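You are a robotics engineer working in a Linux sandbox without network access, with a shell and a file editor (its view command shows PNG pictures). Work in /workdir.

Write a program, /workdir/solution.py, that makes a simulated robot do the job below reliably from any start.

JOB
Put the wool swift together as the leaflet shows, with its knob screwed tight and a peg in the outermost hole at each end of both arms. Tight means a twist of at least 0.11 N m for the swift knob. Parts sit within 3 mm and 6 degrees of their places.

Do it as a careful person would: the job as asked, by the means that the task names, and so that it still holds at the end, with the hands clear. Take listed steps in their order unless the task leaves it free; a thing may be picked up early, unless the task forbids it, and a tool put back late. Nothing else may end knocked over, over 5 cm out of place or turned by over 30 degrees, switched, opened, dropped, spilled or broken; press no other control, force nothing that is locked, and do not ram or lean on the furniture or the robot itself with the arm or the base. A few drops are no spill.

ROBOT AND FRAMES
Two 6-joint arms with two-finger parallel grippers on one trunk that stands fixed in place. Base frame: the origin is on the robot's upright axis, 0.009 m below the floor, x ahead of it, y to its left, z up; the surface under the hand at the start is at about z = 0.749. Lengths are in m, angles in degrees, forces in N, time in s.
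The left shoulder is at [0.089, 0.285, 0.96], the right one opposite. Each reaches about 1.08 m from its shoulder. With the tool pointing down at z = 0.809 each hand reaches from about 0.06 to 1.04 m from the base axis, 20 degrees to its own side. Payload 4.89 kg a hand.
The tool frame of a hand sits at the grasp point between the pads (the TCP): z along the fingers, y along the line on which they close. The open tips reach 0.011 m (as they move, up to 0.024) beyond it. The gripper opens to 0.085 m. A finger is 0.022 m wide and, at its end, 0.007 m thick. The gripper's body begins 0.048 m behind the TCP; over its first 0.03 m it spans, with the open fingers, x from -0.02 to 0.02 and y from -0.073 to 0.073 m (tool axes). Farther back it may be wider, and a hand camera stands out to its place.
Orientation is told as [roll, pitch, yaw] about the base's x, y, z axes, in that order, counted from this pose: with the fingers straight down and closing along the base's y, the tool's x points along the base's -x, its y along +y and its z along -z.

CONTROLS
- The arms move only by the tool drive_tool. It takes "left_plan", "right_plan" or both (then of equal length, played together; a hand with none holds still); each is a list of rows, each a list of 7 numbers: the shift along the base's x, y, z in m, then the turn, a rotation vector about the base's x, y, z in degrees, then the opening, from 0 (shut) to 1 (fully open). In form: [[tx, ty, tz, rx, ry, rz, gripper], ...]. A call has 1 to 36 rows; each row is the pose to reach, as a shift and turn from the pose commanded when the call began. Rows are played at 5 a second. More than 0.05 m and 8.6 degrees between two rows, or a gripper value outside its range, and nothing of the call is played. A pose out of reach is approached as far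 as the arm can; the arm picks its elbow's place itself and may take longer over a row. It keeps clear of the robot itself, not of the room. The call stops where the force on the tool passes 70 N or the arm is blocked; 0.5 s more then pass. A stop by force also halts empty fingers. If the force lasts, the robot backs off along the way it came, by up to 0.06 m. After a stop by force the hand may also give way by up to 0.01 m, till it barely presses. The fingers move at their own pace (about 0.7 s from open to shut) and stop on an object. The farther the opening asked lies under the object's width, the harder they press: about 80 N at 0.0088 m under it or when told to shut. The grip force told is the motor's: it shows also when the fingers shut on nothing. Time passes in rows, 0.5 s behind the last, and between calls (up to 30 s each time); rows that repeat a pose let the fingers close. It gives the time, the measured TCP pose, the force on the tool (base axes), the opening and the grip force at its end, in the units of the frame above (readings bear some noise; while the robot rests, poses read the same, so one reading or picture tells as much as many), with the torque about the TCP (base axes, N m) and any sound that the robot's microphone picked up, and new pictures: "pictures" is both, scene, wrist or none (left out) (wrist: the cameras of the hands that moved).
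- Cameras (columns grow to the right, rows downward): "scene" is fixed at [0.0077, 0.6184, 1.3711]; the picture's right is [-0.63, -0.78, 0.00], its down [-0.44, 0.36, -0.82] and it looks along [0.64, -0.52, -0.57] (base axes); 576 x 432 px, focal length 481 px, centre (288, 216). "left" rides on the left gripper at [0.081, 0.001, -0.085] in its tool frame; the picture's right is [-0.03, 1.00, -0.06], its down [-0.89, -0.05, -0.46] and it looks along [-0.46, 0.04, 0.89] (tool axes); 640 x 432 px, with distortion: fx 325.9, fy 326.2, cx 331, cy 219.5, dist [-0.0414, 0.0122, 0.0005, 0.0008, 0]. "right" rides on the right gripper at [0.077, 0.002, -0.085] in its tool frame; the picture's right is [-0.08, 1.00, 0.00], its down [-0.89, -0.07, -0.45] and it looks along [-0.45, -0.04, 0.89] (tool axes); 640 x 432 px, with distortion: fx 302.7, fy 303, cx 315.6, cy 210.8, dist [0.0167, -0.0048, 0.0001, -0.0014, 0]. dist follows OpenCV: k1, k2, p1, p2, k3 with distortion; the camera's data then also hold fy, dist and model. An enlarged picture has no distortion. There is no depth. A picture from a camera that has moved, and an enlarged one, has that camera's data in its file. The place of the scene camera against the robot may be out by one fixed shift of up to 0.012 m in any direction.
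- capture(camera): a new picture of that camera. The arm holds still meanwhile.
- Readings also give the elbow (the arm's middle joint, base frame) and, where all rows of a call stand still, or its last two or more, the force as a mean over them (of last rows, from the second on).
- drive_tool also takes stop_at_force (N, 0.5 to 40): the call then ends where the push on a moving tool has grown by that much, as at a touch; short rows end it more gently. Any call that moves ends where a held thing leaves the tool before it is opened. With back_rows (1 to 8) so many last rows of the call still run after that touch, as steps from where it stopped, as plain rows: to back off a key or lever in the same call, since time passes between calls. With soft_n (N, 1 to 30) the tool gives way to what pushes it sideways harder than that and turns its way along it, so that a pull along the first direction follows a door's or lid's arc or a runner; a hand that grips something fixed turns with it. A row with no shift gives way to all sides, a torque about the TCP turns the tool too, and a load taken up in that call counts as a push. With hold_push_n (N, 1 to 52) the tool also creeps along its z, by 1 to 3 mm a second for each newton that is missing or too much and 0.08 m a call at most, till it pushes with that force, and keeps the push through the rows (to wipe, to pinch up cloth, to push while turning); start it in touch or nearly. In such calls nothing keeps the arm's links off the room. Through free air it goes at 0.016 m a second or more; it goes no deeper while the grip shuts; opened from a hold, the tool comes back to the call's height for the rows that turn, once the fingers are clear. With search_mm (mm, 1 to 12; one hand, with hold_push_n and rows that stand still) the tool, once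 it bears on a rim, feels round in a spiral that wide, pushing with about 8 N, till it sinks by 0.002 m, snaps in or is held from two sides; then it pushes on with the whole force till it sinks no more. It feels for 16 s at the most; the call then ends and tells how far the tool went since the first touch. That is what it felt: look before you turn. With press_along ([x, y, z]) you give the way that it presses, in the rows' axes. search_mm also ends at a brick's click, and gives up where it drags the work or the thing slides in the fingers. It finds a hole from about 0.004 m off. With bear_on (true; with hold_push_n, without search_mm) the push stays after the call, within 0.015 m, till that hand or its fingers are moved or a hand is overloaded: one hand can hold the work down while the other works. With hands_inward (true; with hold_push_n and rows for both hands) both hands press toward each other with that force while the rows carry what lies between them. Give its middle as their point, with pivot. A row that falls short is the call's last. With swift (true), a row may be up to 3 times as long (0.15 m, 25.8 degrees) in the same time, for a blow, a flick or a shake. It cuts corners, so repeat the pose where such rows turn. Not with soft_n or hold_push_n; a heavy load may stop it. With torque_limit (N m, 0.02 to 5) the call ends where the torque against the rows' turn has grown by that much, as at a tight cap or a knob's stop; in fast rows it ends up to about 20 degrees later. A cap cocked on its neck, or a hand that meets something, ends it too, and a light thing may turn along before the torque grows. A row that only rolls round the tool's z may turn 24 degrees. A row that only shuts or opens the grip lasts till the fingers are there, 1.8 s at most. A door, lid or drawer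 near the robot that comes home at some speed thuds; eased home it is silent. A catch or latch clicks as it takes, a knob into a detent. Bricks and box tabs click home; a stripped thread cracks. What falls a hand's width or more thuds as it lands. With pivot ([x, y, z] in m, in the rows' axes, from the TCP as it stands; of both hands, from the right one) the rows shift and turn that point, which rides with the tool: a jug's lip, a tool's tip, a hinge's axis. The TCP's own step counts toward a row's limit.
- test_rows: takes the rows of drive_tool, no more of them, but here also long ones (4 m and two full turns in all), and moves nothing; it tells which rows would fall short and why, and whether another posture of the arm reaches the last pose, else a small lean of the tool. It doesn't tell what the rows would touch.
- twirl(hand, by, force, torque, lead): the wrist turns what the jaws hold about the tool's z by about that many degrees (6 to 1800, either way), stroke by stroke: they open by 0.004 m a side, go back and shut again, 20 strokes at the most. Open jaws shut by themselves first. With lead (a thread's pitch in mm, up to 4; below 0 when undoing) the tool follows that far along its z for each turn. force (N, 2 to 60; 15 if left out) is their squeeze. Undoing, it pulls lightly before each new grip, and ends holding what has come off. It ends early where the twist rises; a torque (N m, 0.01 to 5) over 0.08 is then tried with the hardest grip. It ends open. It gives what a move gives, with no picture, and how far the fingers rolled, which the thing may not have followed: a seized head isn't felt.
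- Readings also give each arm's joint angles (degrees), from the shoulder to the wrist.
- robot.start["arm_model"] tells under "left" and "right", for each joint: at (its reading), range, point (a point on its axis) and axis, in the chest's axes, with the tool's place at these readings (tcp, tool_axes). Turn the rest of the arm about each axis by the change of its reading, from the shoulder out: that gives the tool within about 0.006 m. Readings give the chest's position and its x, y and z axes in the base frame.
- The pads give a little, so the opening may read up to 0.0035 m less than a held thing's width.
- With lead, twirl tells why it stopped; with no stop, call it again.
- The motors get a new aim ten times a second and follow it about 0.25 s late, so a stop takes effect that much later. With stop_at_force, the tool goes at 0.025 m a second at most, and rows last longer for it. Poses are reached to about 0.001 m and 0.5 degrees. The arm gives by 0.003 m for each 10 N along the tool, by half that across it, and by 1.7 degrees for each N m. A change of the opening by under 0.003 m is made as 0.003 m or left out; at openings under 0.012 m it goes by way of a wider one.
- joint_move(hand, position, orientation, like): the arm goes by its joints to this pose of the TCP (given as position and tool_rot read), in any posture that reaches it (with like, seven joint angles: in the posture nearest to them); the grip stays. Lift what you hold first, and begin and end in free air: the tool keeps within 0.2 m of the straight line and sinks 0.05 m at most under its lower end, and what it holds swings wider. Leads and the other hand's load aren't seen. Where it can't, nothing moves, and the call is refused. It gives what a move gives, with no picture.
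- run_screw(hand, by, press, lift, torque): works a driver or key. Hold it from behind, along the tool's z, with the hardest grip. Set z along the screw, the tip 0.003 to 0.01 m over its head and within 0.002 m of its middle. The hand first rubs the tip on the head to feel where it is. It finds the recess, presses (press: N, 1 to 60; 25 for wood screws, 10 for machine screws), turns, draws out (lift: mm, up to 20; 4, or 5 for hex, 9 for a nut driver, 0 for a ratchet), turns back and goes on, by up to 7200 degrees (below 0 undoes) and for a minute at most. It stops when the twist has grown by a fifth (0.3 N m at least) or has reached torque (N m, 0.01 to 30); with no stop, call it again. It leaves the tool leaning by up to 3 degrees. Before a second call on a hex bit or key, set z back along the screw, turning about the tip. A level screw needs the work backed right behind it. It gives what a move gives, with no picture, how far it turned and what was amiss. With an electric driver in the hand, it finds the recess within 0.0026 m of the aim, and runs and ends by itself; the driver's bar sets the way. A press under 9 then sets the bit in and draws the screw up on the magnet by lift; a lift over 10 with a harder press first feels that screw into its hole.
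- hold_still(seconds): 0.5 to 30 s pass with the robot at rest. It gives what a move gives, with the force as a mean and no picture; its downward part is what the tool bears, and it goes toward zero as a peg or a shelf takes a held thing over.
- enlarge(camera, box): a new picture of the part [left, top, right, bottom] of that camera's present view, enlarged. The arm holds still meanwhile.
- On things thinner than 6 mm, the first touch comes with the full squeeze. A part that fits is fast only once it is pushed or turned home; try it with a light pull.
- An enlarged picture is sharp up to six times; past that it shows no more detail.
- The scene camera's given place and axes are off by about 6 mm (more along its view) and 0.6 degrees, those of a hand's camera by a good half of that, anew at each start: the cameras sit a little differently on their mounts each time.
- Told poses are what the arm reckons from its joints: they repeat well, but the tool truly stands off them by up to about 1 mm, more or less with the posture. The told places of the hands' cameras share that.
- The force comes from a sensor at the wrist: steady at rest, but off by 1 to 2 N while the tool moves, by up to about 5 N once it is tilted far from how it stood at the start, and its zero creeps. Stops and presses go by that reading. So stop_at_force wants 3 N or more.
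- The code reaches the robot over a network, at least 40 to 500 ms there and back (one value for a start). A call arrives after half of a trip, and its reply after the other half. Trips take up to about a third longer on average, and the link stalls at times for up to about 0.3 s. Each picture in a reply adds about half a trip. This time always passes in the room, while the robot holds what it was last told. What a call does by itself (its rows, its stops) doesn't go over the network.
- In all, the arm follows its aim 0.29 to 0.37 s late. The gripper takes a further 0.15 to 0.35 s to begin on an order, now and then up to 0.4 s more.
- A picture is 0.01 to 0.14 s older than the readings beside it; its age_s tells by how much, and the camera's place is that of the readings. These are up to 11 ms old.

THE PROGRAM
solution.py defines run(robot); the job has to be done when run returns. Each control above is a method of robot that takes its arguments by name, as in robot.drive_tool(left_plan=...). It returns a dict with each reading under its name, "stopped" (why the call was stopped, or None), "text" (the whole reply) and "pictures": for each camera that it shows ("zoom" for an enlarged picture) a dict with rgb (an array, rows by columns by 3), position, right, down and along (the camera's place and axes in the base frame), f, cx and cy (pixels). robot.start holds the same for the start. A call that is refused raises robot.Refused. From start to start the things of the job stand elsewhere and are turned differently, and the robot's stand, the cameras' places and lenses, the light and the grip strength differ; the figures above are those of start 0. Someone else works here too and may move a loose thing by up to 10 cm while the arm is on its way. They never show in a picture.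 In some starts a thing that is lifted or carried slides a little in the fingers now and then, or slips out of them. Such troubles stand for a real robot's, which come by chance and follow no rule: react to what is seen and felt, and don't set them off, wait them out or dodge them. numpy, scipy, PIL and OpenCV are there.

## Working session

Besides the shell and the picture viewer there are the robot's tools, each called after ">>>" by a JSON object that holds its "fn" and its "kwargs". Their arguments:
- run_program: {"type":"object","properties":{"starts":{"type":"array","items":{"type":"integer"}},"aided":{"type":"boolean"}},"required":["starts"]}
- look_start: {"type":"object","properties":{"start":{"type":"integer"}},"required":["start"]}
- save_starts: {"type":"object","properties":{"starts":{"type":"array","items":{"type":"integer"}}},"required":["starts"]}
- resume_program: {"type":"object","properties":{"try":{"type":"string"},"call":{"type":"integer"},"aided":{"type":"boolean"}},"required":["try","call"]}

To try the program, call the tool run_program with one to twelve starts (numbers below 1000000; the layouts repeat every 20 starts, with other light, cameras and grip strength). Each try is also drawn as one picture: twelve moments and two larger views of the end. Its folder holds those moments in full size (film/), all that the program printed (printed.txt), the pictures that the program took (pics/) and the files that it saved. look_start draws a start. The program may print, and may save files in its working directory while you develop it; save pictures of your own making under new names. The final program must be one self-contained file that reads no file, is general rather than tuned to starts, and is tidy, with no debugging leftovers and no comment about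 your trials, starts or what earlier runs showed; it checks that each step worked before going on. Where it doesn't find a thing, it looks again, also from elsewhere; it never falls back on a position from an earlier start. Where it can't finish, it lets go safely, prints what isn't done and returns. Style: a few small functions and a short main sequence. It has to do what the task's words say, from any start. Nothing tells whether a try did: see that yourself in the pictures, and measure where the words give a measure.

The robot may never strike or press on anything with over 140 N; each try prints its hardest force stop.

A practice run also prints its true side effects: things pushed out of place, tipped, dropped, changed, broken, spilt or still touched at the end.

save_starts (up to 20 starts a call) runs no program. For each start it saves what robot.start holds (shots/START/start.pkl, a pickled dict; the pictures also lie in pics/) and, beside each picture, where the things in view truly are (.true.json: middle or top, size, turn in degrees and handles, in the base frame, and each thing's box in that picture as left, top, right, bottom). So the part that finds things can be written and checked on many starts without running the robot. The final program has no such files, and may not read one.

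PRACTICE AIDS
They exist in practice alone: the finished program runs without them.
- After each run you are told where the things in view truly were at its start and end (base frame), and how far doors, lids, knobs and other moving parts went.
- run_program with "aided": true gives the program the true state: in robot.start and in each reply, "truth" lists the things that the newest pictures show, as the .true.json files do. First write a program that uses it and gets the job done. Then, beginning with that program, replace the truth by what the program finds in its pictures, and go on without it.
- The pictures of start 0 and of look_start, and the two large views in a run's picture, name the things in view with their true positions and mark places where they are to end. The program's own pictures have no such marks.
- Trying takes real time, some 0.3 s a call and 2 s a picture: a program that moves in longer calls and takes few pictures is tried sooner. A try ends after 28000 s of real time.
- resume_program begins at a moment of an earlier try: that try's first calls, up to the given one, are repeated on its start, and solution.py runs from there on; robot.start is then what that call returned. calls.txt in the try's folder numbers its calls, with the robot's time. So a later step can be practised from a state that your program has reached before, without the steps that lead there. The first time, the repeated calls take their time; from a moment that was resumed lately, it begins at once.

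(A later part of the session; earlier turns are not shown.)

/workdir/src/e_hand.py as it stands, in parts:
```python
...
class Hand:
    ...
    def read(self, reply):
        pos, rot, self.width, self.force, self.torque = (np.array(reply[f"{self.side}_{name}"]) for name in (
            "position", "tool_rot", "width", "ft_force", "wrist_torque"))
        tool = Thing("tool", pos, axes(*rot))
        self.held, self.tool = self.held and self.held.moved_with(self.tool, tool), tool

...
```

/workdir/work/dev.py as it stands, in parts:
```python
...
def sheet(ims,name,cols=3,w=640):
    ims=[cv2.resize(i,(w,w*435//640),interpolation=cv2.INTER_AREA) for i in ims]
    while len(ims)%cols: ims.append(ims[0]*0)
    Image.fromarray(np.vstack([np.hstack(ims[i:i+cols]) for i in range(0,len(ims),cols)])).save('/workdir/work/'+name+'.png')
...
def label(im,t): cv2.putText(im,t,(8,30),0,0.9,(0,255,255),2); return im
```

```bash
cd /workdir && echo START0; grep -v TRUTH runs/018_start0/log.txt | sed -n '/== fetch spindle/,$p' | cut -c1-175 | head -75; echo START1; tail -22 runs/018_start1/log.txt | cut -c1-175
```

```text
START0
== fetch spindle foot spindle foot call 80
  81  146.8 l n=3 [0.7258 0.0799 0.908 ] [0.0, 0.2, -26.1] w59.2 F [ 0.3  0.  -0.1] Tz 0.01  
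  82  152.0 l n=22 [0.7269 0.0807 0.8039] [0.0, 0.2, -26.1] w59.2 F [ 1.  -0.5  0.5] Tz 0.01 {'stop_at_force': 5} 
  FIT 24 spindle foot n=1 q=0.82 [0.6877 0.0991 0.7684] d [-1.3 -0.1  0. ] r [0. 0. 0.] yaw -26.1 s 0.974
  84  154.5 l n=7 [0.7254 0.0805 0.7767] [-0.1, -0.3, -26.1] w59.2 F [0.4 0.  0.8] Tz 0.01 {'stop_at_force': 5} 
  85  156.7 l n=4 [0.7253 0.0805 0.7767] [-0.1, -0.3, -26.1] w43.2 F [ 1.9 -0.2  0.7] Tz 0.01  
  FIT 25 spindle foot n=1 q=0.80 [0.6872 0.0989 0.769 ] d [-0.4 -0.2  0.6] r [-0.  -0.  -0.2] yaw -26.3 s 0.974
== set_down left spindle foot call 86
  87  159.1 l n=7 [0.7255 0.0804 0.9105] [-0.1, -0.4, -26.1] w43.2 F [ 0.3 -0.2 -1.9] Tz 0.0  
  88  161.9 l n=10 [ 0.601  -0.2471  0.9115] [0.3, 0.1, -65.9] w43.2 F [-0.2  0.3 -1.6] Tz 0.01  
  FIT 26 spindle foot n=1 q=0.76 [ 0.5836 -0.208   0.9041] d [-0.4  0.2  0. ] r [ 0.  -0.1 -0.1] yaw -66.1 s 0.974
  90  168.6 l n=27 [ 0.6019 -0.2473  0.7838] [0.1, 0.4, -65.9] w43.2 F [ 1.2 -0.7 -1.5] Tz 0.03 {'stop_at_force': 5} 
  91  170.3 l n=6 [ 0.6015 -0.2469  0.7771] [-0.3, -0.2, -65.9] w43.2 F [ 0.9  0.6 -2. ] Tz 0.01 {'stop_at_force': 5} stopped in row 6 (left hand): the force on the tool chang
  92  172.3 l n=4 [ 0.6016 -0.2469  0.7771] [-0.3, -0.2, -65.9] w59.6 F [1.3 0.5 0.3] Tz 0.02  
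  93  175.5 l n=12 [ 0.6013 -0.2473  1.0298] [-0.3, -0.2, -65.9] w59.6 F [ 0.9 -1.1 -0.1] Tz 0.0  
  94  180.9 l n=23 [0.4195 0.6003 1.0802] [0.0, 0.1, -0.1] w59.6 F [ 0.4 -0.9  0.2] Tz 0.01  
  95  184.2 r n=12 [ 0.5286 -0.2464  0.9073] [-0.1, 0.1, -66.3] w85.3 F [ 0.1 -0.1 -0.3] Tz 0.0  
  97  186.2 r n=5 [ 0.6499 -0.1931  0.9077] [-0.1, 0.1, -66.2] w85.3 F [-0.3  0.1  0.1] Tz 0.01  
  FIT 27 spindle foot n=2 q=0.81 [ 0.5845 -0.2092  0.7681] d [ 1.3 -0.1 -1.5] r [0.  0.  0.1] yaw -66.1 s 0.974
  FIT 28 cross foot n=2 q=0.51 [ 0.5841 -0.2082  0.7681] d [ 0.3 -0.1 -1.4] r [0.  0.  0.1] yaw -66.1 s 0.974
== add_part cross foot call 98
== locate cross foot call 98
  99  189.0 r n=7 [ 0.4627 -0.2726  0.9076] [0.0, -0.2, -65.9] w85.3 F [ 0.6  0.4 -0.2] Tz 0.0  
 101  191.0 r n=5 [ 0.5849 -0.2185  0.9076] [0.0, 0.0, -65.9] w85.3 F [-0.1  0.2 -0.5] Tz 0.01  
  FIT 29 spindle foot n=2 q=0.51 [ 0.5186 -0.2339  0.768 ] d [-0.1 -0.2 -0.2] r [ 0.  0. -0.] yaw 113.9 s 0.974
  FIT 30 cross foot n=2 q=0.99 [ 0.5186 -0.2338  0.768 ] d [-0.  -0.2 -0.2] r [ 0.  0. -0.] yaw 113.9 s 0.974
== fetch cross foot cross foot call 102
 103  196.4 r n=20 [ 0.5151 -0.1994  0.9076] [0.1, -0.1, 83.9] w59.2 F [-0.1 -0.3  0. ] Tz 0.0  
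 104  198.1 r n=5 [ 0.5021 -0.1952  0.9077] [0.0, -0.1, 113.6] w59.2 F [ 0.3  0.1 -0.7] Tz 0.0  
 105  203.4 r n=22 [ 0.501  -0.1957  0.8035] [0.1, -0.1, 114.0] w59.2 F [0.2 0.2 0. ] Tz 0.02 {'stop_at_force': 5} 
  FIT 31 cross foot n=1 q=1.00 [ 0.5184 -0.2341  0.768 ] d [-0.2  0.2  0. ] r [ 0.  0. -0.] yaw 113.9 s 0.974
 107  205.9 r n=7 [ 0.5014 -0.1957  0.7766] [-0.1, 0.3, 114.0] w59.2 F [-0.1 -0.1  0.1] Tz 0.01 {'stop_at_force': 5} 
 108  208.3 r n=4 [ 0.5013 -0.1956  0.7767] [0.0, 0.3, 114.1] w42.8 F [ 0.   0.  -0.2] Tz 0.02  
  FIT 32 cross foot n=1 q=0.94 [ 0.5183 -0.234   0.7687] d [-0.1  0.2 -0.2] r [ 0.  -0.2 -0.1] yaw 114.0 s 0.974
== thread_on right call 109
 110  210.7 r n=7 [ 0.5012 -0.1963  0.911 ] [0.0, 0.2, 114.1] w42.8 F [-0.4  0.  -1.4] Tz -0.01  
 111  215.5 r n=20 [ 0.5197 -0.1867  0.9109] [0.2, 0.2, -32.2] w42.8 F [-0.3  0.4 -1.2] Tz 0.0  
 112  219.9 r n=18 [ 0.5357 -0.1782  0.9107] [0.0, -0.1, -156.2] w42.8 F [-0.6  0.  -1.4] Tz 0.0  
 114  221.7 r n=4 [ 0.5735 -0.2663  0.9116] [0.1, -0.1, -156.2] w42.8 F [-0.2  0.5 -1.1] Tz 0.0  
  FIT 33 spindle n=2 q=0.86 [ 0.5842 -0.2086  0.8384] d [-0.6 -0.   0.2] r [0. 0. 0.] yaw -66.1 s 0.974
 116  223.5 r n=3 [ 0.5461 -0.2253  0.9115] [0.0, 0.4, -156.1] w42.8 F [ 0.2  0.1 -1. ] Tz 0.01  
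 117  225.9 r n=8 [ 0.546  -0.2257  0.8776] [0.0, 0.4, -156.1] w42.8 F [ 0.7  0.2 -1. ] Tz 0.01 {'stop_at_force': 5} 
  FIT 34 cross foot n=1 q=0.93 [ 0.5846 -0.2086  0.8694] d [-0.2 -0.1 -0.3] r [-0.  0.  0.] yaw -156.2 s 0.974
 119  227.4 r n=2 [ 0.5459 -0.2256  0.8738] [0.0, 0.2, -155.7] w42.8 F [ 0.  -0.1 -1.3] Tz 0.01 {'stop_at_force': 5} 
 120  228.6 r n=2 [ 0.5455 -0.2258  0.8691] [0.0, 0.1, -156.2] w42.8 F [ 0.2  0.5 -1.1] Tz 0.02 {'stop_at_force': 5} 
 121  231.3 r n=34 [ 0.5452 -0.2249  0.8463] [0.0, 0.4, -156.2] w42.8 F [ 0.3  0.1 -0.2] Tz 0.01 {'stop_at_force': 5} stopped in row 10 (right hand): the force on the tool cha
 122  232.7 r n=3 [ 0.5448 -0.2255  0.8858] [0.0, 0.3, -156.2] w42.8 F [ 0.   0.1 -1.8] Tz -0.01  
 123  234.0 r n=3 [ 0.5447 -0.227   0.8784] [0.0, 0.0, -155.1] w42.8 F [-0.2  1.  -0.9] Tz 0.03 {'stop_at_force': 5} 
  FIT 35 cross foot n=1 q=0.88 [ 0.5831 -0.2094  0.8699] d [ 0.   0.2 -0. ] r [ 0.   0.1 -0. ] yaw -155.2 s 0.974
 125  235.7 r n=3 [ 0.5448 -0.227   0.8735] [0.0, 0.0, -155.1] w42.8 F [-0.3  0.2 -1.1] Tz 0.02 {'stop_at_force': 5} 
 126  236.9 r n=2 [ 0.5441 -0.2265  0.8694] [0.0, 0.0, -155.1] w42.8 F [-0.4  0.2 -0.9] Tz 0.01 {'stop_at_force': 5} 
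 127  239.6 r n=34 [ 0.5448 -0.2262  0.8465] [0.0, -0.1, -155.6] w42.8 F [ 0.2  0.6 -1.6] Tz 0.0 {'stop_at_force': 5} stopped in row 10 (right hand): the force on the tool cha
 128  240.9 r n=3 [ 0.5441 -0.2264  0.8865] [0.0, -0.1, -155.6] w42.8 F [-0.1  0.3 -1.7] Tz -0.01  
 129  242.3 r n=3 [ 0.5465 -0.225   0.8788] [-0.3, 0.2, -156.7] w42.8 F [ 0.  -0.1 -0.9] Tz 0.02 {'stop_at_force': 5} 
  FIT 36 cross foot n=1 q=0.87 [ 0.5851 -0.2083  0.8703] d [ 0.1 -0.2 -0.1] r [-0.   0.2 -0. ] yaw -156.8 s 0.974
 131  244.0 r n=3 [ 0.5475 -0.2241  0.8731] [0.4, -0.1, -156.7] w42.8 F [-0.3  0.2 -0.9] Tz 0.02 {'stop_at_force': 5} 
 132  245.2 r n=2 [ 0.5467 -0.2246  0.8697] [0.0, -0.4, -156.7] w42.8 F [-0.2  0.8 -1.2] Tz 0.02 {'stop_at_force': 5} 
 133  247.1 r n=34 [ 0.547  -0.2246  0.8571] [0.0, -0.3, -156.7] w42.8 F [ 0.3  0.4 -0.1] Tz 0.0 {'stop_at_force': 5} stopped in row 6 (right hand): the force on the tool chan
 134  248.5 r n=3 [ 0.5468 -0.2246  0.887 ] [0.0, -0.4, -156.7] w42.8 F [ 0.  -0.2 -1.9] Tz -0.01  
 135  249.8 r n=3 [ 0.5471 -0.2283  0.8779] [0.1, 0.1, -154.1] w42.8 F [-0.7  0.6 -1. ] Tz 0.02 {'stop_at_force': 5} 
  FIT 37 cross foot n=1 q=0.86 [ 0.5845 -0.21    0.8697] d [ 0.4 -0.1  0.3] r [-0.   0.2 -0. ] yaw -154.2 s 0.974
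 137  251.4 r n=2 [ 0.5476 -0.2274  0.8741] [-0.3, -0.2, -154.6] w42.8 F [-0.5  0.3 -1. ] Tz 0.0 {'stop_at_force': 5} 
 138  252.6 r n=2 [ 0.5469 -0.2282  0.8693] [0.4, -0.5, -154.6] w42.8 F [-0.6  0.  -1.2] Tz 0.02 {'stop_at_force': 5} 
 139  254.5 r n=34 [ 0.5468 -0.2285  0.8574] [0.3, -0.4, -154.7] w42.8 F [-0.1 -0.2  0.2] Tz 0.01 {'stop_at_force': 5} stopped in row 6 (right hand): the force on the tool cha
 140  255.9 r n=3 [ 0.5467 -0.2284  0.8861] [0.3, -0.6, -154.6] w42.8 F [-0.1  0.3 -1.7] Tz 0.0  
 141  257.2 r n=3 [ 0.545  -0.2225  0.8788] [-0.3, -0.4, -157.3] w42.8 F [ 0.  -0.3 -1.3] Tz 0.01 {'stop_at_force': 5} 
  FIT 38 cross foot n=1 q=0.85 [ 0.5836 -0.2067  0.87  ] d [-0.2  0.5 -0.2] r [0.  0.1 0. ] yaw -157.4 s 0.974
 143  258.9 r n=3 [ 0.5455 -0.2237  0.874 ] [0.1, -0.3, -157.3] w42.8 F [-0.2  0.  -1. ] Tz 0.0 {'stop_at_force': 5} 
 144  260.1 r n=2 [ 0.545  -0.2228  0.869 ] [0.1, -0.3, -157.3] w42.8 F [-0.1 -0.3 -1.1] Tz 0.0 {'stop_at_force': 5} 
 145  262.1 r n=34 [ 0.5448 -0.2228  0.857 ] [0.1, -0.2, -157.3] w42.8 F [0.  0.5 1. ] Tz 0.01 {'stop_at_force': 5} stopped in row 7 (right hand): the force on the tool change
 146  263.5 r n=3 [ 0.5448 -0.2227  0.8868] [0.1, -0.3, -157.3] w42.8 F [-0.6  0.3 -2.1] Tz -0.01  
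!! TROUBLE in thread_on the cross foot did not go down the spindle
!! TROUBLE in add_part the cross foot did not go down the spindle
START1
  99  179.2 r n=7 [ 0.5466 -0.1693  0.9181] [-0.4, -0.1, -80.0] w47.4 F [-0.3 -0.1 -1.9] Tz 0.0  
 100  181.6 r n=8 [ 0.615  -0.4307  0.9179] [0.4, 0.2, -60.2] w47.4 F [ 0.1 -0.3 -0.5] Tz 0.01  
  FIT 30 cross foot n=1 q=0.87 [ 0.5922 -0.3909  0.9121] d [-0.2 -0.  -0.3] r [-0. -0.  0.] yaw -60.2 s 1.064
 102  188.4 r n=29 [ 0.6155 -0.4321  0.781 ] [0.0, 0.1, -59.8] w47.4 F [-0.4 -0.2 -0.3] Tz 0.01 {'stop_at_force': 5} 
 103  190.0 r n=6 [ 0.6149 -0.4315  0.7734] [0.0, 0.1, -59.8] w47.4 F [ 0.2 -1.  -0.4] Tz 0.0 {'stop_at_force': 5} stopped in row 5 (right hand): the force on the tool changed
 104  193.0 r n=4 [ 0.6149 -0.4315  0.7733] [0.0, 0.1, -59.8] w63.4 F [-0.1 -0.4  0.1] Tz 0.01  
== fetch spindle foot spindle foot call 104
 105  196.2 r n=12 [ 0.6149 -0.4316  1.0305] [0.0, 0.1, -59.8] w63.4 F [-0.8 -0.5 -0.7] Tz -0.01  
 106  198.7 r n=9 [ 0.4198 -0.6001  1.0794] [-0.1, 0.0, 0.0] w63.4 F [0.  0.  0.3] Tz 0.01  
 107  202.7 l n=16 [0.7214 0.1362 0.9146] [-0.2, 0.0, -78.4] w63.4 F [ 0.   0.6 -0.5] Tz 0.0  
 108  208.2 l n=24 [0.722  0.1351 0.8027] [0.2, 0.2, -79.4] w63.4 F [ 0.4  0.2 -0.5] Tz 0.01 {'stop_at_force': 5} 
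  FIT 31 spindle foot n=1 q=0.75 [0.7127 0.1818 0.7664] d [-1.2  0.1  0. ] r [0.  0.  0.1] yaw -78.8 s 1.064
 110  210.8 l n=8 [0.721  0.1371 0.7725] [-0.1, -0.4, -78.3] w63.4 F [ 0.4  0.3 -0.7] Tz 0.0 {'stop_at_force': 5} 
 111  213.3 l n=4 [0.7209 0.1371 0.7727] [-0.1, -0.4, -78.3] w47.4 F [ 0.3  0.  -0.4] Tz -0.02  
  FIT 32 spindle foot n=1 q=0.60 [0.7123 0.1816 0.7666] d [0.4 0.6 0.5] r [ 0.  -0.6 -0.2] yaw -78.5 s 1.064
== set_down left spindle foot call 112
 113  215.7 l n=7 [0.7213 0.1372 0.9189] [-0.1, -0.5, -78.3] w47.4 F [ 0.2 -0.1 -2.5] Tz -0.03  
 114  219.0 l n=12 [ 0.6326 -0.2636  0.9183] [-0.2, 0.7, -43.8] w47.4 F [ 0.2  0.7 -2.2] Tz 0.0  
  FIT 33 spindle foot n=1 q=0.68 [ 0.6003 -0.2319  0.9138] d [ 0.2 -0.1  0.7] r [-0.  -0.3 -0.1] yaw -44.0 s 1.064
 116  225.8 l n=29 [ 0.632  -0.2633  0.7786] [0.0, 1.3, -43.8] w47.4 F [ 0.7 -0.2 -2. ] Tz 0.0 {'stop_at_force': 5} 
 117  227.1 l n=6 [ 0.632  -0.2633  0.7777] [0.0, 1.4, -43.9] w47.4 F [ 0.7  0.5 -0.1] Tz -0.09 {'stop_at_force': 5} stopped in row 3 (left hand): the force on the tool change
!! TROUBLE in set_down the spindle foot did not come down on the table
```

View /workdir/runs/018_start2/film.png

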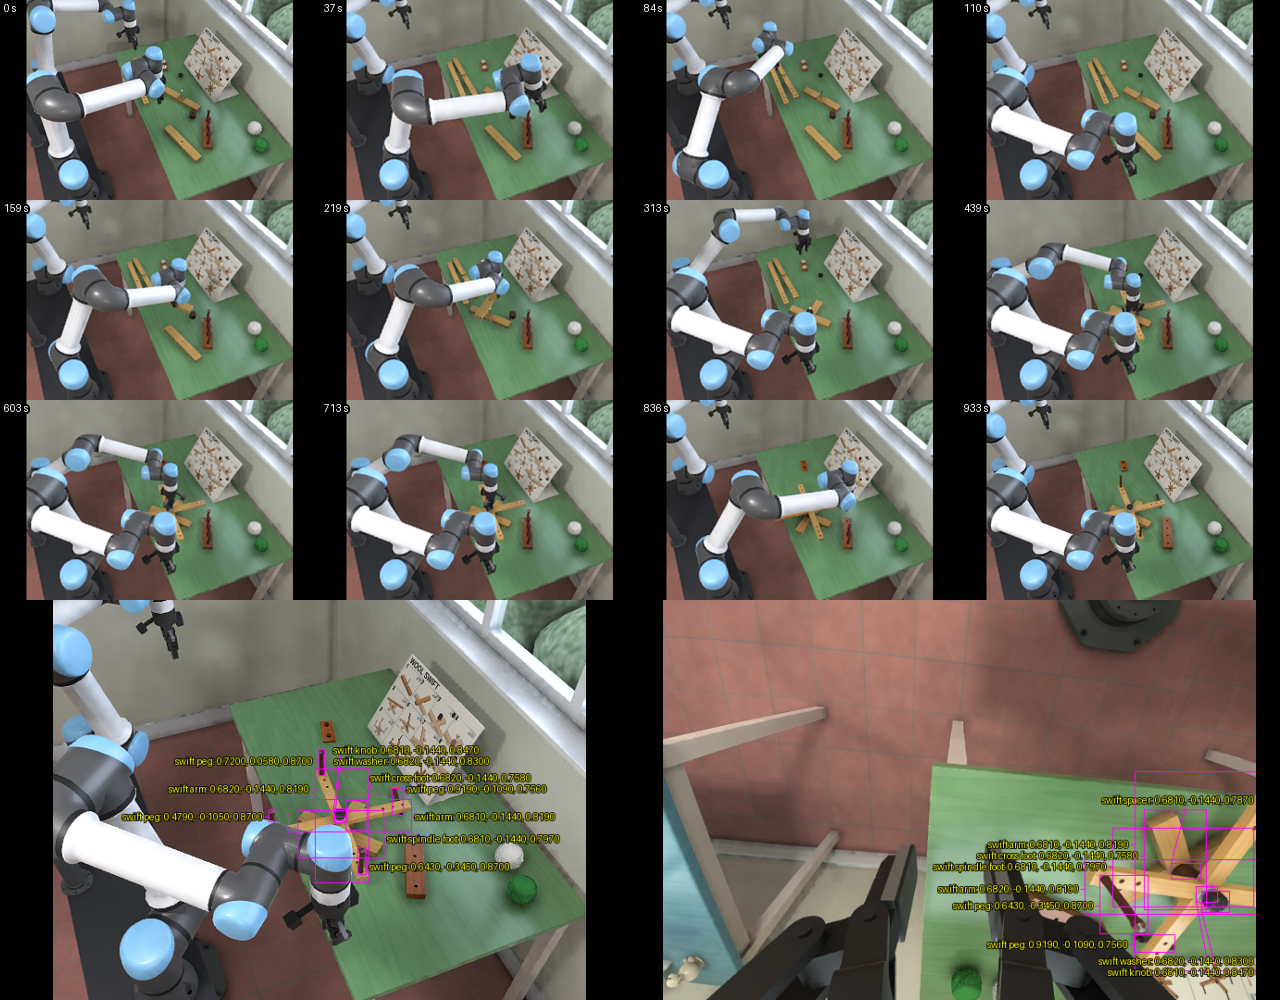

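```bash
cd /workdir && for s in 2 8; do echo START$s; sed -n '/== set_peg 0/,$p' runs/018_start$s/log.txt | grep -v TRUTH | grep "FIT\|3.5}\|set_peg\|SOUND" | cut -c1-150 ; done
```

```text
START2
== set_peg 0 call 346
  FIT 76 peg n=2 q=0.98 [ 0.8645 -0.2889  0.8731] d [  3.2 -12.8  -0.8] r [0. 0. 0.] yaw 63.3 s 1.074
  FIT 77 peg n=1 q=0.93 [ 0.8647 -0.2887  0.8731] d [0.2 0.1 0. ] r [0. 0. 0.] yaw 33.3 s 1.074
  FIT 78 peg n=1 q=0.74 [ 0.8646 -0.2887  0.8733] d [-0.1 -0.4  0.5] r [ 0.   0.3 -0. ] yaw 33.2 s 1.074
  FIT 79 arm end n=2 q=0.98 [ 0.883  -0.1834  0.8279] d [0.3 0.5 0.7] r [ 0.  -0.  -0.2] yaw -10.9 s 1.074
  FIT 80 peg n=2 q=0.88 [ 0.8831 -0.1839  0.96  ] d [-0.4  0.   0.2] r [ 0.  -0.1  0. ] yaw 33.2 s 1.074
  FIT 81 arm end n=1 q=0.78 [ 0.8831 -0.1836  0.8279] d [ 0.1 -0.2 -0. ] r [ 0.  0. -0.] yaw -10.9 s 1.074
 371  772.6 r n=11 [ 0.8833 -0.1826  0.9203] [-0.1, -0.6, 33.2] w17.7 F [-0.2  1.1  0. ] Tz -0.02 {'stop_at_force': 3.5} 
  FIT 82 arm end n=1 q=0.48 [ 0.8832 -0.1834  0.8286] d [0.1 0.3 0.7] r [ 0.  0. -0.] yaw -10.9 s 1.074
 373  776.1 r n=12 [ 0.8838 -0.183   0.9072] [0.2, 0.1, 33.2] w17.7 F [1.5 0.7 1.3] Tz -0.03 {'stop_at_force': 3.5} stopped in row 12 (right hand): th
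  FIT 83 arm end n=1 q=0.41 [ 0.8828 -0.1835  0.8173] d [ -0.3   0.1 -10.6] r [ 0.  0. -0.] yaw -10.9 s 1.074
== set_peg 1 call 377
  FIT 84 peg n=2 q=0.93 [ 0.8365 -0.3354  0.8742] d [ 2.8 -8.7  0.3] r [0. 0. 0.] yaw 63.3 s 1.074
  FIT 85 peg n=1 q=0.92 [ 0.8362 -0.3357  0.8742] d [-0.4 -0.1  0. ] r [0. 0. 0.] yaw 33.3 s 1.074
  FIT 86 peg n=1 q=0.76 [ 0.8366 -0.3363  0.8743] d [ 0.2 -0.1  0. ] r [ 0.2 -0.5 -0. ] yaw 33.3 s 1.074
  FIT 87 arm end n=2 q=1.00 [ 0.4796 -0.1052  0.8286] d [ 2.6 -2.3  1.5] r [ 0.   0.  -0.2] yaw 169.0 s 1.074
  FIT 88 peg n=2 q=0.86 [ 0.4801 -0.1052  0.9606] d [ 0.2 -0.1  0.5] r [ 0.4  0.  -0. ] yaw 33.3 s 1.074
  FIT 89 arm end n=1 q=0.89 [ 0.4798 -0.1052  0.8286] d [-0.2  0.   0. ] r [-0. -0. -0.] yaw 169.0 s 1.074
 401  821.4 r n=12 [ 0.4795 -0.1052  0.9208] [-0.8, 0.6, 33.3] w17.7 F [ 0.8 -0.1 -0.2] Tz -0.01 {'stop_at_force': 3.5} 
  FIT 90 arm end n=1 q=0.35 [ 0.48   -0.1056  0.825 ] d [-0.3  0.3 -3.6] r [-0. -0. -0.] yaw 169.0 s 1.074
 403  824.5 r n=11 [ 0.4795 -0.1052  0.9089] [-0.5, 0.4, 33.3] w17.7 F [0.3 0.8 0.6] Tz -0.01 {'stop_at_force': 3.5} stopped in row 11 (right hand): t
  FIT 91 arm end n=1 q=0.43 [ 0.4796 -0.1054  0.8164] d [  0.2   0.2 -12.2] r [-0. -0. -0.] yaw 169.0 s 1.074
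== set_peg 2 call 407
  FIT 92 peg n=2 q=0.94 [ 0.8088 -0.3818  0.8741] d [ 2.6 -4.7  0.1] r [0. 0. 0.] yaw 63.3 s 1.074
  FIT 93 peg n=1 q=0.91 [ 0.8089 -0.3817  0.8741] d [ 0.1 -0.   0. ] r [0. 0. 0.] yaw 33.3 s 1.074
  FIT 94 peg n=1 q=0.72 [ 0.8088 -0.3821  0.8741] d [-0.5 -0.5 -0.2] r [-0.2 -0.3  0. ] yaw 32.9 s 1.074
  FIT 95 arm end n=2 q=1.00 [ 0.6434 -0.345   0.8277] d [-1.3 -0.2  0.3] r [-0.  -0.   0.3] yaw -100.7 s 1.074
  FIT 96 peg n=2 q=0.83 [ 0.6438 -0.3443  0.9604] d [0.1 0.1 0.2] r [0.1 0.1 0. ] yaw 32.9 s 1.074
  FIT 97 arm end n=1 q=0.82 [ 0.6436 -0.3452  0.8277] d [ 0.2  0.2 -0. ] r [-0. -0.  0.] yaw -100.7 s 1.074
 431  869.0 r n=12 [ 0.6439 -0.3447  0.92  ] [0.0, 0.2, 32.9] w17.7 F [-0.4  0.7  0.4] Tz -0.01 {'stop_at_force': 3.5} 
  FIT 98 arm end n=1 q=0.38 [ 0.6437 -0.3452  0.8273] d [ 0.   0.1 -0.4] r [-0. -0.  0.] yaw -100.7 s 1.074
 433  872.4 r n=11 [ 0.6439 -0.345   0.9066] [0.3, 0.2, 32.9] w17.7 F [-0.8  0.4  2.8] Tz 0.01 {'stop_at_force': 3.5} 
  FIT 99 arm end n=1 q=0.39 [ 0.6434 -0.3457  0.8154] d [  0.5  -0.  -12.3] r [-0. -0.  0.] yaw -100.7 s 1.074
== set_peg 3 call 437
  FIT 100 peg n=2 q=0.93 [ 0.7811 -0.428   0.8738] d [ 2.6 -0.7 -0.2] r [0. 0. 0.] yaw 63.3 s 1.074
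  FIT 101 peg n=1 q=0.94 [ 0.7813 -0.428   0.8738] d [ 0.2 -0.1  0. ] r [0. 0. 0.] yaw 33.3 s 1.074
  FIT 102 peg n=1 q=0.74 [ 0.7812 -0.4281  0.8738] d [-0.   0.1 -0.1] r [ 0.3 -0.1 -0. ] yaw 32.9 s 1.074
  FIT 103 arm end n=2 q=0.97 [0.7197 0.0579 0.8281] d [3.2 2.5 0.7] r [-0.  -0.   0.4] yaw 79.4 s 1.074
  FIT 104 peg n=2 q=0.86 [0.7198 0.0574 0.9607] d [-0.1 -0.3  0.4] r [ 0.3 -0.   0. ] yaw 33.0 s 1.074
  FIT 105 arm end n=1 q=0.80 [0.7198 0.0577 0.8281] d [-0.2 -0.1  0. ] r [-0. -0. -0.] yaw 79.4 s 1.074
 461  918.0 r n=12 [0.7199 0.0576 0.9206] [-0.3, 0.2, 33.0] w17.7 F [0.6 1.3 0.9] Tz -0.03 {'stop_at_force': 3.5} 
  FIT 106 arm end n=1 q=0.40 [0.7199 0.0577 0.8279] d [ 0.  -0.1 -0.2] r [-0. -0. -0.] yaw 79.4 s 1.074
 463  921.3 r n=11 [0.7195 0.058  0.9059] [-0.8, 0.0, 33.0] w17.7 F [0.8 0.9 1.3] Tz -0.01 {'stop_at_force': 3.5} 
  FIT 107 arm end n=1 q=0.34 [0.7197 0.0575 0.8152] d [ -0.2   0.  -12.9] r [-0. -0. -0.] yaw 79.4 s 1.074
START8
== set_peg 0 call 374
  FIT 84 peg n=2 q=0.95 [ 0.7929 -0.1417  0.8511] d [  4.4 -12.6  -0. ] r [0. 0. 0.] yaw 100.0 s 0.950
  FIT 85 peg n=1 q=0.91 [ 0.7929 -0.1415  0.8511] d [0.2 0.  0. ] r [0. 0. 0.] yaw 70.0 s 0.950
  FIT 86 peg n=1 q=0.71 [ 0.7929 -0.1417  0.851 ] d [ 0.1 -0.3 -0. ] r [ 0.  -0.2  0. ] yaw 69.9 s 0.950
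  FIT 87 arm end n=2 q=0.85 [ 0.8009 -0.0725  0.8104] d [ 2.6 -0.2 -0.1] r [ 0.  -0.  -0.2] yaw 7.2 s 0.950
  FIT 88 peg n=2 q=0.84 [ 0.8015 -0.072   0.9312] d [-0.1  0.1  0.2] r [ 0.1  0.  -0. ] yaw 70.4 s 0.950
  FIT 89 arm end n=1 q=0.92 [ 0.8009 -0.0726  0.8104] d [-0.  -0.1  0. ] r [ 0. -0.  0.] yaw 7.2 s 0.950
 398  836.6 r n=11 [ 0.801  -0.0724  0.8921] [0.0, 0.3, 70.4] w15.6 F [ 0.8 -0.2 -0.3] Tz 0.01 {'stop_at_force': 3.5} 
  FIT 90 arm end n=1 q=0.53 [ 0.801  -0.0727  0.8109] d [ 0.1 -0.1  0.6] r [ 0. -0.  0.] yaw 7.2 s 0.950
 400  840.2 r n=12 [ 0.8018 -0.0728  0.8777] [0.4, 0.5, 70.4] w15.6 F [1.4 0.6 0.7] Tz -0.01 {'stop_at_force': 3.5} stopped in row 12 (right hand): th
  FIT 91 arm end n=1 q=0.39 [ 0.8007 -0.0727  0.7982] d [ -0.3  -0.1 -12.2] r [ 0. -0.  0.] yaw 7.2 s 0.950
== set_peg 1 call 404
  FIT 92 peg n=2 q=0.99 [ 0.7981 -0.1892  0.851 ] d [ 4.2 -9.4 -0.1] r [0. 0. 0.] yaw 100.0 s 0.950
  FIT 93 peg n=1 q=0.89 [ 0.798  -0.1894  0.851 ] d [-0.2  0.1  0. ] r [0. 0. 0.] yaw 70.0 s 0.950
  FIT 94 peg n=1 q=0.78 [ 0.7979 -0.189   0.8507] d [0.8 0.1 0.2] r [-0.2 -0.2  0. ] yaw 70.2 s 0.950
  FIT 95 arm end n=2 q=0.98 [ 0.4396 -0.1181  0.8109] d [ 0.4 -1.4  0.5] r [ 0.  -0.  -0.3] yaw -172.8 s 0.950
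  FIT 96 peg n=2 q=0.87 [ 0.4393 -0.1179  0.9312] d [-0.2 -0.   0.2] r [-0.  -0.1 -0. ] yaw 70.2 s 0.950
  FIT 97 arm end n=1 q=0.85 [ 0.4397 -0.1181  0.8109] d [-0.1  0.  -0. ] r [ 0. -0.  0.] yaw -172.8 s 0.950
   SOUND thud
 428  886.4 r n=12 [ 0.4397 -0.1192  0.892 ] [0.1, 0.5, 70.2] w15.1 F [ 0.6 -0.1 -0.2] Tz -0.02 {'stop_at_force': 3.5} 
  FIT 98 arm end n=1 q=0.52 [ 0.44   -0.1183  0.8037] d [-0.2  0.3 -7.2] r [ 0. -0.  0.] yaw -172.8 s 0.950
 430  889.6 r n=12 [ 0.4397 -0.1182  0.8793] [-0.2, 0.4, 70.2] w15.1 F [-0.2  0.2 -0.1] Tz -0.01 {'stop_at_force': 3.5} stopped in row 12 (right hand)
  FIT 99 arm end n=1 q=0.40 [ 0.4404 -0.1183  0.8019] d [-0.7  0.3 -9. ] r [ 0. -0.  0.] yaw -172.8 s 0.950
== set_peg 2 call 434
  FIT 100 peg n=2 q=0.97 [ 0.8035 -0.2369  0.8508] d [ 3.8 -6.5 -0.2] r [0. 0. 0.] yaw 100.0 s 0.950
  FIT 101 peg n=1 q=0.94 [ 0.8033 -0.2371  0.8508] d [-0.  -0.3  0. ] r [0. 0. 0.] yaw -50.0 s 0.950
  FIT 102 peg n=1 q=0.77 [ 0.8035 -0.2368  0.851 ] d [0.3 0.2 0. ] r [-0.  -0.1  0. ] yaw -50.0 s 0.950
  FIT 103 arm end n=2 q=0.85 [ 0.644  -0.2757  0.8104] d [1.4 0.6 0.3] r [-0.   0.  -0.1] yaw -82.6 s 0.950
  FIT 104 peg n=2 q=0.83 [ 0.644  -0.2755  0.9305] d [-0.4 -0.  -0.2] r [-0. -0.  0.] yaw -50.0 s 0.950
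  FIT 105 arm end n=1 q=0.84 [ 0.644  -0.2757  0.8104] d [0. 0. 0.] r [-0.  0.  0.] yaw -82.6 s 0.950
 458  933.4 r n=12 [ 0.6435 -0.2756  0.8913] [0.0, 0.1, -50.0] w15.6 F [ 0.7  0.  -0.3] Tz -0.02 {'stop_at_force': 3.5} 
  FIT 106 arm end n=1 q=0.41 [ 0.6438 -0.2759  0.8101] d [ 0.2 -0.2 -0.3] r [-0.  0.  0.] yaw -82.6 s 0.950
 460  936.6 r n=11 [ 0.644  -0.2765  0.8789] [0.2, 0.7, -50.0] w15.6 F [ 0.1 -0.9 -0.2] Tz -0.02 {'stop_at_force': 3.5} stopped in row 11 (right hand)
  FIT 107 arm end n=1 q=0.36 [ 0.644  -0.2754  0.7992] d [ -0.3   0.  -11.2] r [-0.  0.  0.] yaw -82.6 s 0.950
== set_peg 3 call 464
  FIT 108 peg n=2 q=0.99 [ 0.8084 -0.2844  0.8508] d [ 3.7 -3.  -0.3] r [0. 0. 0.] yaw 100.0 s 0.950
  FIT 109 peg n=1 q=0.92 [ 0.8083 -0.2842  0.8508] d [0.1 0.2 0. ] r [0. 0. 0.] yaw 70.0 s 0.950
  FIT 110 peg n=1 q=0.74 [ 0.8083 -0.2843  0.8508] d [-0.6 -0.1 -0.2] r [-0.2  0.2 -0. ] yaw 70.1 s 0.950
  FIT 111 arm end n=2 q=0.91 [0.5971 0.0859 0.8109] d [ 2.1 -1.2  0.8] r [-0.   0.  -0.1] yaw 97.4 s 0.950
  FIT 112 peg n=2 q=0.89 [0.5971 0.0864 0.9306] d [-0.   0.1  0.2] r [ 0.  0. -0.] yaw 70.1 s 0.950
  FIT 113 arm end n=1 q=0.85 [0.5969 0.0857 0.8109] d [-0.2  0.3  0. ] r [-0.  0. -0.] yaw 97.4 s 0.950
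 488  981.3 r n=12 [0.5974 0.0862 0.8924] [0.2, 0.1, 70.1] w15.6 F [ 0.2  0.1 -0.3] Tz -0.01 {'stop_at_force': 3.5} 
  FIT 114 arm end n=1 q=0.42 [0.5971 0.0856 0.8105] d [-0.1 -0.2 -0.3] r [-0.  0. -0.] yaw 97.4 s 0.950
 490  984.7 r n=12 [0.5971 0.0862 0.8776] [0.0, -0.3, 70.2] w15.1 F [0.8 1.2 1.7] Tz 0.02 {'stop_at_force': 3.5} 
  FIT 115 arm end n=1 q=0.32 [0.5971 0.0856 0.8001] d [ -0.1  -0.3 -10.7] r [-0.  0. -0.] yaw 97.4 s 0.950
```

```bash
cd /workdir && ls runs/018_start8/pics | grep png | sed -n '100,135p' | tr '\n' ' '; sed -n '/== set_peg 0/,/== set_peg 2/p' runs/018_start8/log.txt | grep -v "FIT\|washer\|knob\|spacer\|foot" | cut -c1-150 | sed -n '12,80p'; cat > work/pics.py <<'E'
exec(open('/workdir/work/dev.py').read())
ims=[]
for a in sys.argv[1:]:
    if '_' in a: run=a; continue
    for f in sorted(glob.glob('/workdir/runs/%s/pics/%03d_*.png'%(run,int(a)))):
        im=np.array(Image.open(f).convert('RGB'))[::-1,::-1]; ims.append(label(np.clip(255*(im/255.)**0.75,0,255).astype(np.uint8).copy(),a))
sheet(ims,'o',int(os.environ.get('C',4)),int(os.environ.get('W',400)))
E
```

```text
325_zoom.png 327_zoom.png 330_zoom.png 339_zoom.png 341_zoom.png 344_zoom.png 347_zoom.png 351_zoom.png 353_zoom.png 356_zoom.png 426_zoom.png 428_zoom.png 431_zoom.png 434_zoom.png 438_zoom.png 440_zoom.png 443_zoom.png 444_zoom.png 447_zoom.png 449_zoom.png 451_zoom.png 454_zoom.png 457_zoom.png 459_zoom.png 462_zoom.png 466_zoom.png 469_zoom.png 471_zoom.png 474_zoom.png 475_zoom.png 478_zoom.png 480_zoom.png 482_zoom.png 485_zoom.png 488_zoom.png 490_zoom.png       TRUTH swift peg [0.793, -0.141, 0.924] -138.0 0 [0.872, 0.976]
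 386  822.0 r n=6 [ 0.7932 -0.1413  0.9637] [-0.3, 0.2, 69.9] w15.6 F [ 0.4  0.3 -0.9] Tz -0.02  
      TRUTH swift peg [0.868, -0.089, 0.923] -138.0 1 [0.871, 0.975]
 387  823.5 r n=4 [ 0.8684 -0.0892  0.9633] [0.2, -0.2, 69.9] w15.6 F [ 0.4 -0.3 -0.3] Tz -0.01  
      TRUTH swift peg [0.733, -0.04, 0.923] -137.0 0 [0.871, 0.976]
 389  825.5 r n=5 [ 0.7338 -0.0407  0.9635] [0.0, -0.2, 70.4] w15.6 F [ 0.5 -0.1  0. ] Tz 0.0  
      TRUTH swift peg [0.8, -0.073, 0.924] -137.0 0 [0.872, 0.976]
 391  827.2 r n=3 [ 0.8005 -0.0726  0.9636] [0.0, 0.3, 70.4] w15.6 F [0.3 0.7 0. ] Tz -0.01  
      TRUTH swift peg [0.801, -0.072, 0.879] -137.0 0 [0.827, 0.931]
 392  830.0 r n=10 [ 0.8014 -0.072   0.919 ] [0.0, 0.3, 70.4] w15.6 F [ 0.1  0.  -0.3] Tz -0.01 {'stop_at_force': 5} 
      TRUTH swift peg [0.8, -0.073, 0.872] -137.0 0 [0.82, 0.924]
 395  832.1 r n=3 [ 0.8004 -0.0727  0.9117] [0.0, 0.3, 70.4] w15.6 F [0.  0.5 0.1] Tz 0.0 {'stop_at_force': 5} 
      TRUTH swift peg [0.801, -0.073, 0.866] -137.0 1 [0.814, 0.918]
 396  833.5 r n=3 [ 0.801  -0.0728  0.906 ] [-0.5, -0.1, 70.4] w15.6 F [ 0.3  0.6 -0.2] Tz 0.0 {'stop_at_force': 5} 
      TRUTH swift peg [0.801, -0.073, 0.852] -137.0 0 [0.8, 0.904]
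 398  836.6 r n=11 [ 0.801  -0.0724  0.8921] [0.0, 0.3, 70.4] w15.6 F [ 0.8 -0.2 -0.3] Tz 0.01 {'stop_at_force': 3.5} 
      TRUTH swift peg [0.8, -0.073, 0.852] -137.0 0 [0.8, 0.904]
      TRUTH swift arm [0.62, -0.096, 0.804] -173.0 4 [0.783, 0.825]
      TRUTH swift arm [0.62, -0.095, 0.804] -83.0 176 [0.795, 0.813]
      TRUTH swift peg [0.801, -0.073, 0.838] -137.0 1 [0.785, 0.89]
 400  840.2 r n=12 [ 0.8018 -0.0728  0.8777] [0.4, 0.5, 70.4] w15.6 F [1.4 0.6 0.7] Tz -0.01 {'stop_at_force': 3.5} stopped in row 12 (right hand): th
      TRUTH swift peg [0.8, -0.073, 0.849] -137.0 0 [0.797, 0.901]
 402  842.3 r n=5 [ 0.801  -0.0725  0.8888] [-0.1, 0.0, 70.4] w15.6 F [ 0.4  0.1 -0.2] Tz -0.02  
      TRUTH swift peg [0.8, -0.073, 0.848] -137.0 0 [0.796, 0.9]
 403  844.2 r n=4 [ 0.801  -0.0725  0.8888] [-0.1, 0.1, 70.4] w31.9 F [ 1.1  0.4 -0.2] Tz -0.02  
== set_peg 1 call 404
== locate peg call 404
 405  846.0 r n=4 [ 0.8005 -0.0725  0.9447] [-0.1, 0.0, 70.4] w31.9 F [ 0.5  0.  -0.4] Tz -0.03  
      TRUTH wool ball [1.033, -0.54, 0.767] 11.0 0 [0.739, 0.796]
 406  850.4 r n=18 [ 0.7656 -0.2496  0.9455] [0.0, 0.1, -50.0] w31.9 F [ 0.   0.8 -0.1] Tz 0.0  
 408  852.1 r n=4 [ 0.8469 -0.1808  0.9442] [-0.1, 0.1, -49.9] w31.9 F [ 0.1  0.3 -0.2] Tz -0.02  
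== fetch peg peg call 409
 410  856.9 r n=17 [ 0.7989 -0.189   0.9453] [0.0, -0.1, 69.9] w31.9 F [0.6 0.5 0.2] Tz -0.02  
 411  860.2 r n=13 [ 0.7985 -0.1892  0.8874] [0.0, -0.1, 69.8] w31.9 F [ 0.7 -0.1 -0.3] Tz 0.01 {'stop_at_force': 5} 
 413  863.6 r n=11 [ 0.7977 -0.1899  0.8384] [0.1, 0.3, 70.2] w31.9 F [-0.1  0.3 -0.4] Tz -0.02 {'stop_at_force': 5} 
 414  865.5 r n=4 [ 0.7977 -0.1899  0.8385] [0.1, 0.3, 70.2] w15.6 F [ 0.1  0.  -0.1] Tz -0.03  
      TRUTH swift peg [0.797, -0.189, 0.974] 151.0 0 [0.922, 1.026]
 416  868.2 r n=8 [ 0.7974 -0.1897  1.0135] [0.1, 0.3, 70.2] w15.6 F [ 0.3  0.1 -0.3] Tz -0.02  
      TRUTH swift peg [0.519, -0.154, 0.974] 151.0 0 [0.921, 1.026]
 417  870.8 r n=9 [ 0.5192 -0.1546  1.0132] [0.0, -0.1, 70.2] w15.6 F [ 1.   0.1 -0.4] Tz -0.02  
      TRUTH swift peg [0.519, -0.154, 0.974] 151.0 1 [0.922, 1.026]
      TRUTH swift peg [0.357, -0.096, 0.973] 151.0 1 [0.921, 1.026]
 419  872.9 r n=6 [ 0.3573 -0.0966  1.0128] [0.0, -0.3, 70.2] w15.6 F [ 0.6  0.4 -0.8] Tz -0.03  
      TRUTH swift peg [0.44, -0.118, 0.974] 151.0 0 [0.922, 1.027]
 421  874.9 r n=4 [ 0.4397 -0.1185  1.0139] [0.0, 0.2, 70.2] w15.6 F [0.1 0.2 0. ] Tz -0.03  
      TRUTH swift peg [0.438, -0.118, 0.879] 151.0 0 [0.827, 0.931]
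 422  879.7 r n=20 [ 0.439  -0.1186  0.9188] [0.4, 0.6, 70.2] w15.6 F [ 0.4  0.1 -0.7] Tz -0.03 {'stop_at_force': 5} 
      TRUTH swift peg [0.439, -0.118, 0.879] 151.0 0 [0.827, 0.931]
      TRUTH swift peg [0.44, -0.118, 0.872] 151.0 0 [0.82, 0.925]
 425  881.7 r n=3 [ 0.4397 -0.1188  0.9119] [0.4, 0.1, 70.2] w15.6 F [0.3 0.3 0. ] Tz 0.0 {'stop_at_force': 5} 
      TRUTH swift peg [0.439, -0.118, 0.867] 151.0 0 [0.815, 0.92]
 426  883.1 r n=3 [ 0.4388 -0.1186  0.9068] [0.4, 0.1, 70.2] w15.6 F [0.6 0.3 0.2] Tz -0.02 {'stop_at_force': 5} 
      TRUTH swift arm [0.619, -0.096, 0.803] -172.0 0 [0.795, 0.811]
      TRUTH swift arm [0.619, -0.096, 0.803] -82.0 180 [0.795, 0.811]
      TRUTH swift peg [0.716, -0.079, 0.747] -89.0 90 [0.737, 0.758]
      TRUTH swift peg [0.439, -0.119, 0.852] 150.0 1 [0.8, 0.905]
   SOUND thud
 428  886.4 r n=12 [ 0.4397 -0.1192  0.892 ] [0.1, 0.5, 70.2] w15.1 F [ 0.6 -0.1 -0.2] Tz -0.02 {'stop_at_force': 3.5} 
      TRUTH swift peg [0.717, -0.074, 0.747] 90.0 89 [0.736, 0.757]
      TRUTH swift arm [0.62, -0.095, 0.804] -173.0 3 [0.785, 0.822]
      TRUTH swift arm [0.62, -0.095, 0.804] -83.0 177 [0.795, 0.813]
      TRUTH swift peg [0.717, -0.077, 0.747] -83.0 89 [0.737, 0.757]
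      TRUTH swift peg [0.44, -0.118, 0.84] 150.0 1 [0.788, 0.892]
 430  889.6 r n=12 [ 0.4397 -0.1182  0.8793] [-0.2, 0.4, 70.2] w15.1 F [-0.2  0.2 -0.1] Tz -0.01 {'stop_at_force': 3.5} stopped in row 12 (right hand)
      TRUTH swift arm [0.62, -0.095, 0.803] -173.0 0 [0.795, 0.811]
      TRUTH swift arm [0.62, -0.095, 0.803] -83.0 180 [0.795, 0.811]
      TRUTH swift peg [0.439, -0.118, 0.85] 150.0 0 [0.798, 0.902]
 432  891.7 r n=5 [ 0.4396 -0.1182  0.8893] [0.2, 0.3, 70.2] w15.1 F [ 0.3  0.4 -0.6] Tz -0.05  
      TRUTH swift arm [0.62, -0.096, 0.803] -173.0 0 [0.795, 0.812]
```

```bash
cd /workdir && python work/pics.py 018_start8 443 444 447 449 451 454 478 480 482 485 511 516; grep "TRUTH swift peg " runs/018_start17/log.txt | tail -72 | awk '{print $4,$5,$6,$7,$8}' | tr '\n' ';'; ls runs/018_start8/film
```

```text
[0.781, 0.004, 0.806] 168.0 0;[0.8, -0.045, 0.806] -37.0 0;[0.818, -0.095, 0.806] -118.0 0;[0.837, -0.144, 0.806] 69.0 0;block [0.809, -0.07, 0.752] -69.0;[0.837, -0.144, 0.94] 69.0 0;[0.814, -0.262, 0.941] 69.0 1;[0.894, -0.151, 0.941] 69.0 1;[0.894, -0.151, 0.941] 69.0 1;[0.859, -0.205, 0.941] 69.0 0;[0.859, -0.206, 0.89] 69.0 0;[0.86, -0.206, 0.882] 69.0 0;[0.86, -0.206, 0.877] 69.0 0;[0.86, -0.206, 0.863] 69.0 0;[0.859, -0.206, 0.848] 69.0 0;[0.86, -0.205, 0.859] 69.0 0;[0.86, -0.205, 0.86] 69.0 0;[0.818, -0.095, 0.806] -119.0 1;[0.818, -0.095, 0.993] -119.0 1;[0.397, -0.233, 0.993] -119.0 1;[0.513, -0.09, 0.994] -119.0 1;[0.461, -0.168, 0.994] -119.0 1;[0.461, -0.166, 0.89] -118.0 1;[0.461, -0.167, 0.89] -118.0 1;[0.46, -0.166, 0.884] -118.0 0;[0.461, -0.166, 0.879] -118.0 0;[0.461, -0.166, 0.864] -118.0 0;[0.856, -0.205, 0.874] 69.0 4;[0.461, -0.167, 0.849] -118.0 1;[0.881, -0.056, 0.748] 151.0 89;[0.461, -0.167, 0.861] -118.0 0;[0.461, -0.167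, 0.86] -118.0 0;[0.8, -0.045, 0.995] -37.0 0;[0.579, -0.449, 0.996] -37.0 0;[0.696, -0.304, 0.995] -37.0 1;[0.695, -0.304, 0.995] -37.0 1;[0.644, -0.385, 0.995] -37.0 0;[0.643, -0.384, 0.889] -37.0 0;[0.644, -0.385, 0.883] -37.0 1;[0.644, -0.384, 0.878] -37.0 0;[0.643, -0.384, 0.863] -37.0 0;[0.644, -0.384, 0.85] -37.0 1;[0.644, -0.384, 0.851] -37.0 1;[0.643, -0.384, 0.86] -37.0 0;[0.643, -0.384, 0.86] -36.0 0;[0.781, 0.004, 0.995] 168.0 0;[0.61, -0.05, 0.995] 168.0 1;[0.726, 0.092, 0.995] 168.0 1;[0.678, 0.014, 0.996] 167.0 0;[0.678, 0.014, 0.89] 168.0 0;[0.678, 0.015, 0.89] 168.0 0;[0.679, 0.015, 0.883] 168.0 0;[0.679, 0.015, 0.878] 168.0 0;[0.678, 0.015, 0.864] 168.0 0;[0.679, 0.014, 0.849] 168.0 1;[0.642, -0.381, 0.874] -37.0 4;[0.461, -0.167, 0.859] -118.0 1;[0.461, -0.167, 0.859] -118.0 1;[0.679, 0.014, 0.86] 168.0 1;[0.642, -0.385, 0.861] -37.0 0;[0.679, 0.014, 0.86] 168.0 0;[0.642, -0.385, 0.86] -37.0 0;00_0s.png
01_47s.png
02_75s.png
03_112s.png
04_165s.png
05_239s.png
06_299s.png
07_430s.png
08_599s.png
09_781s.png
10_866s.png
11_996s.png
```

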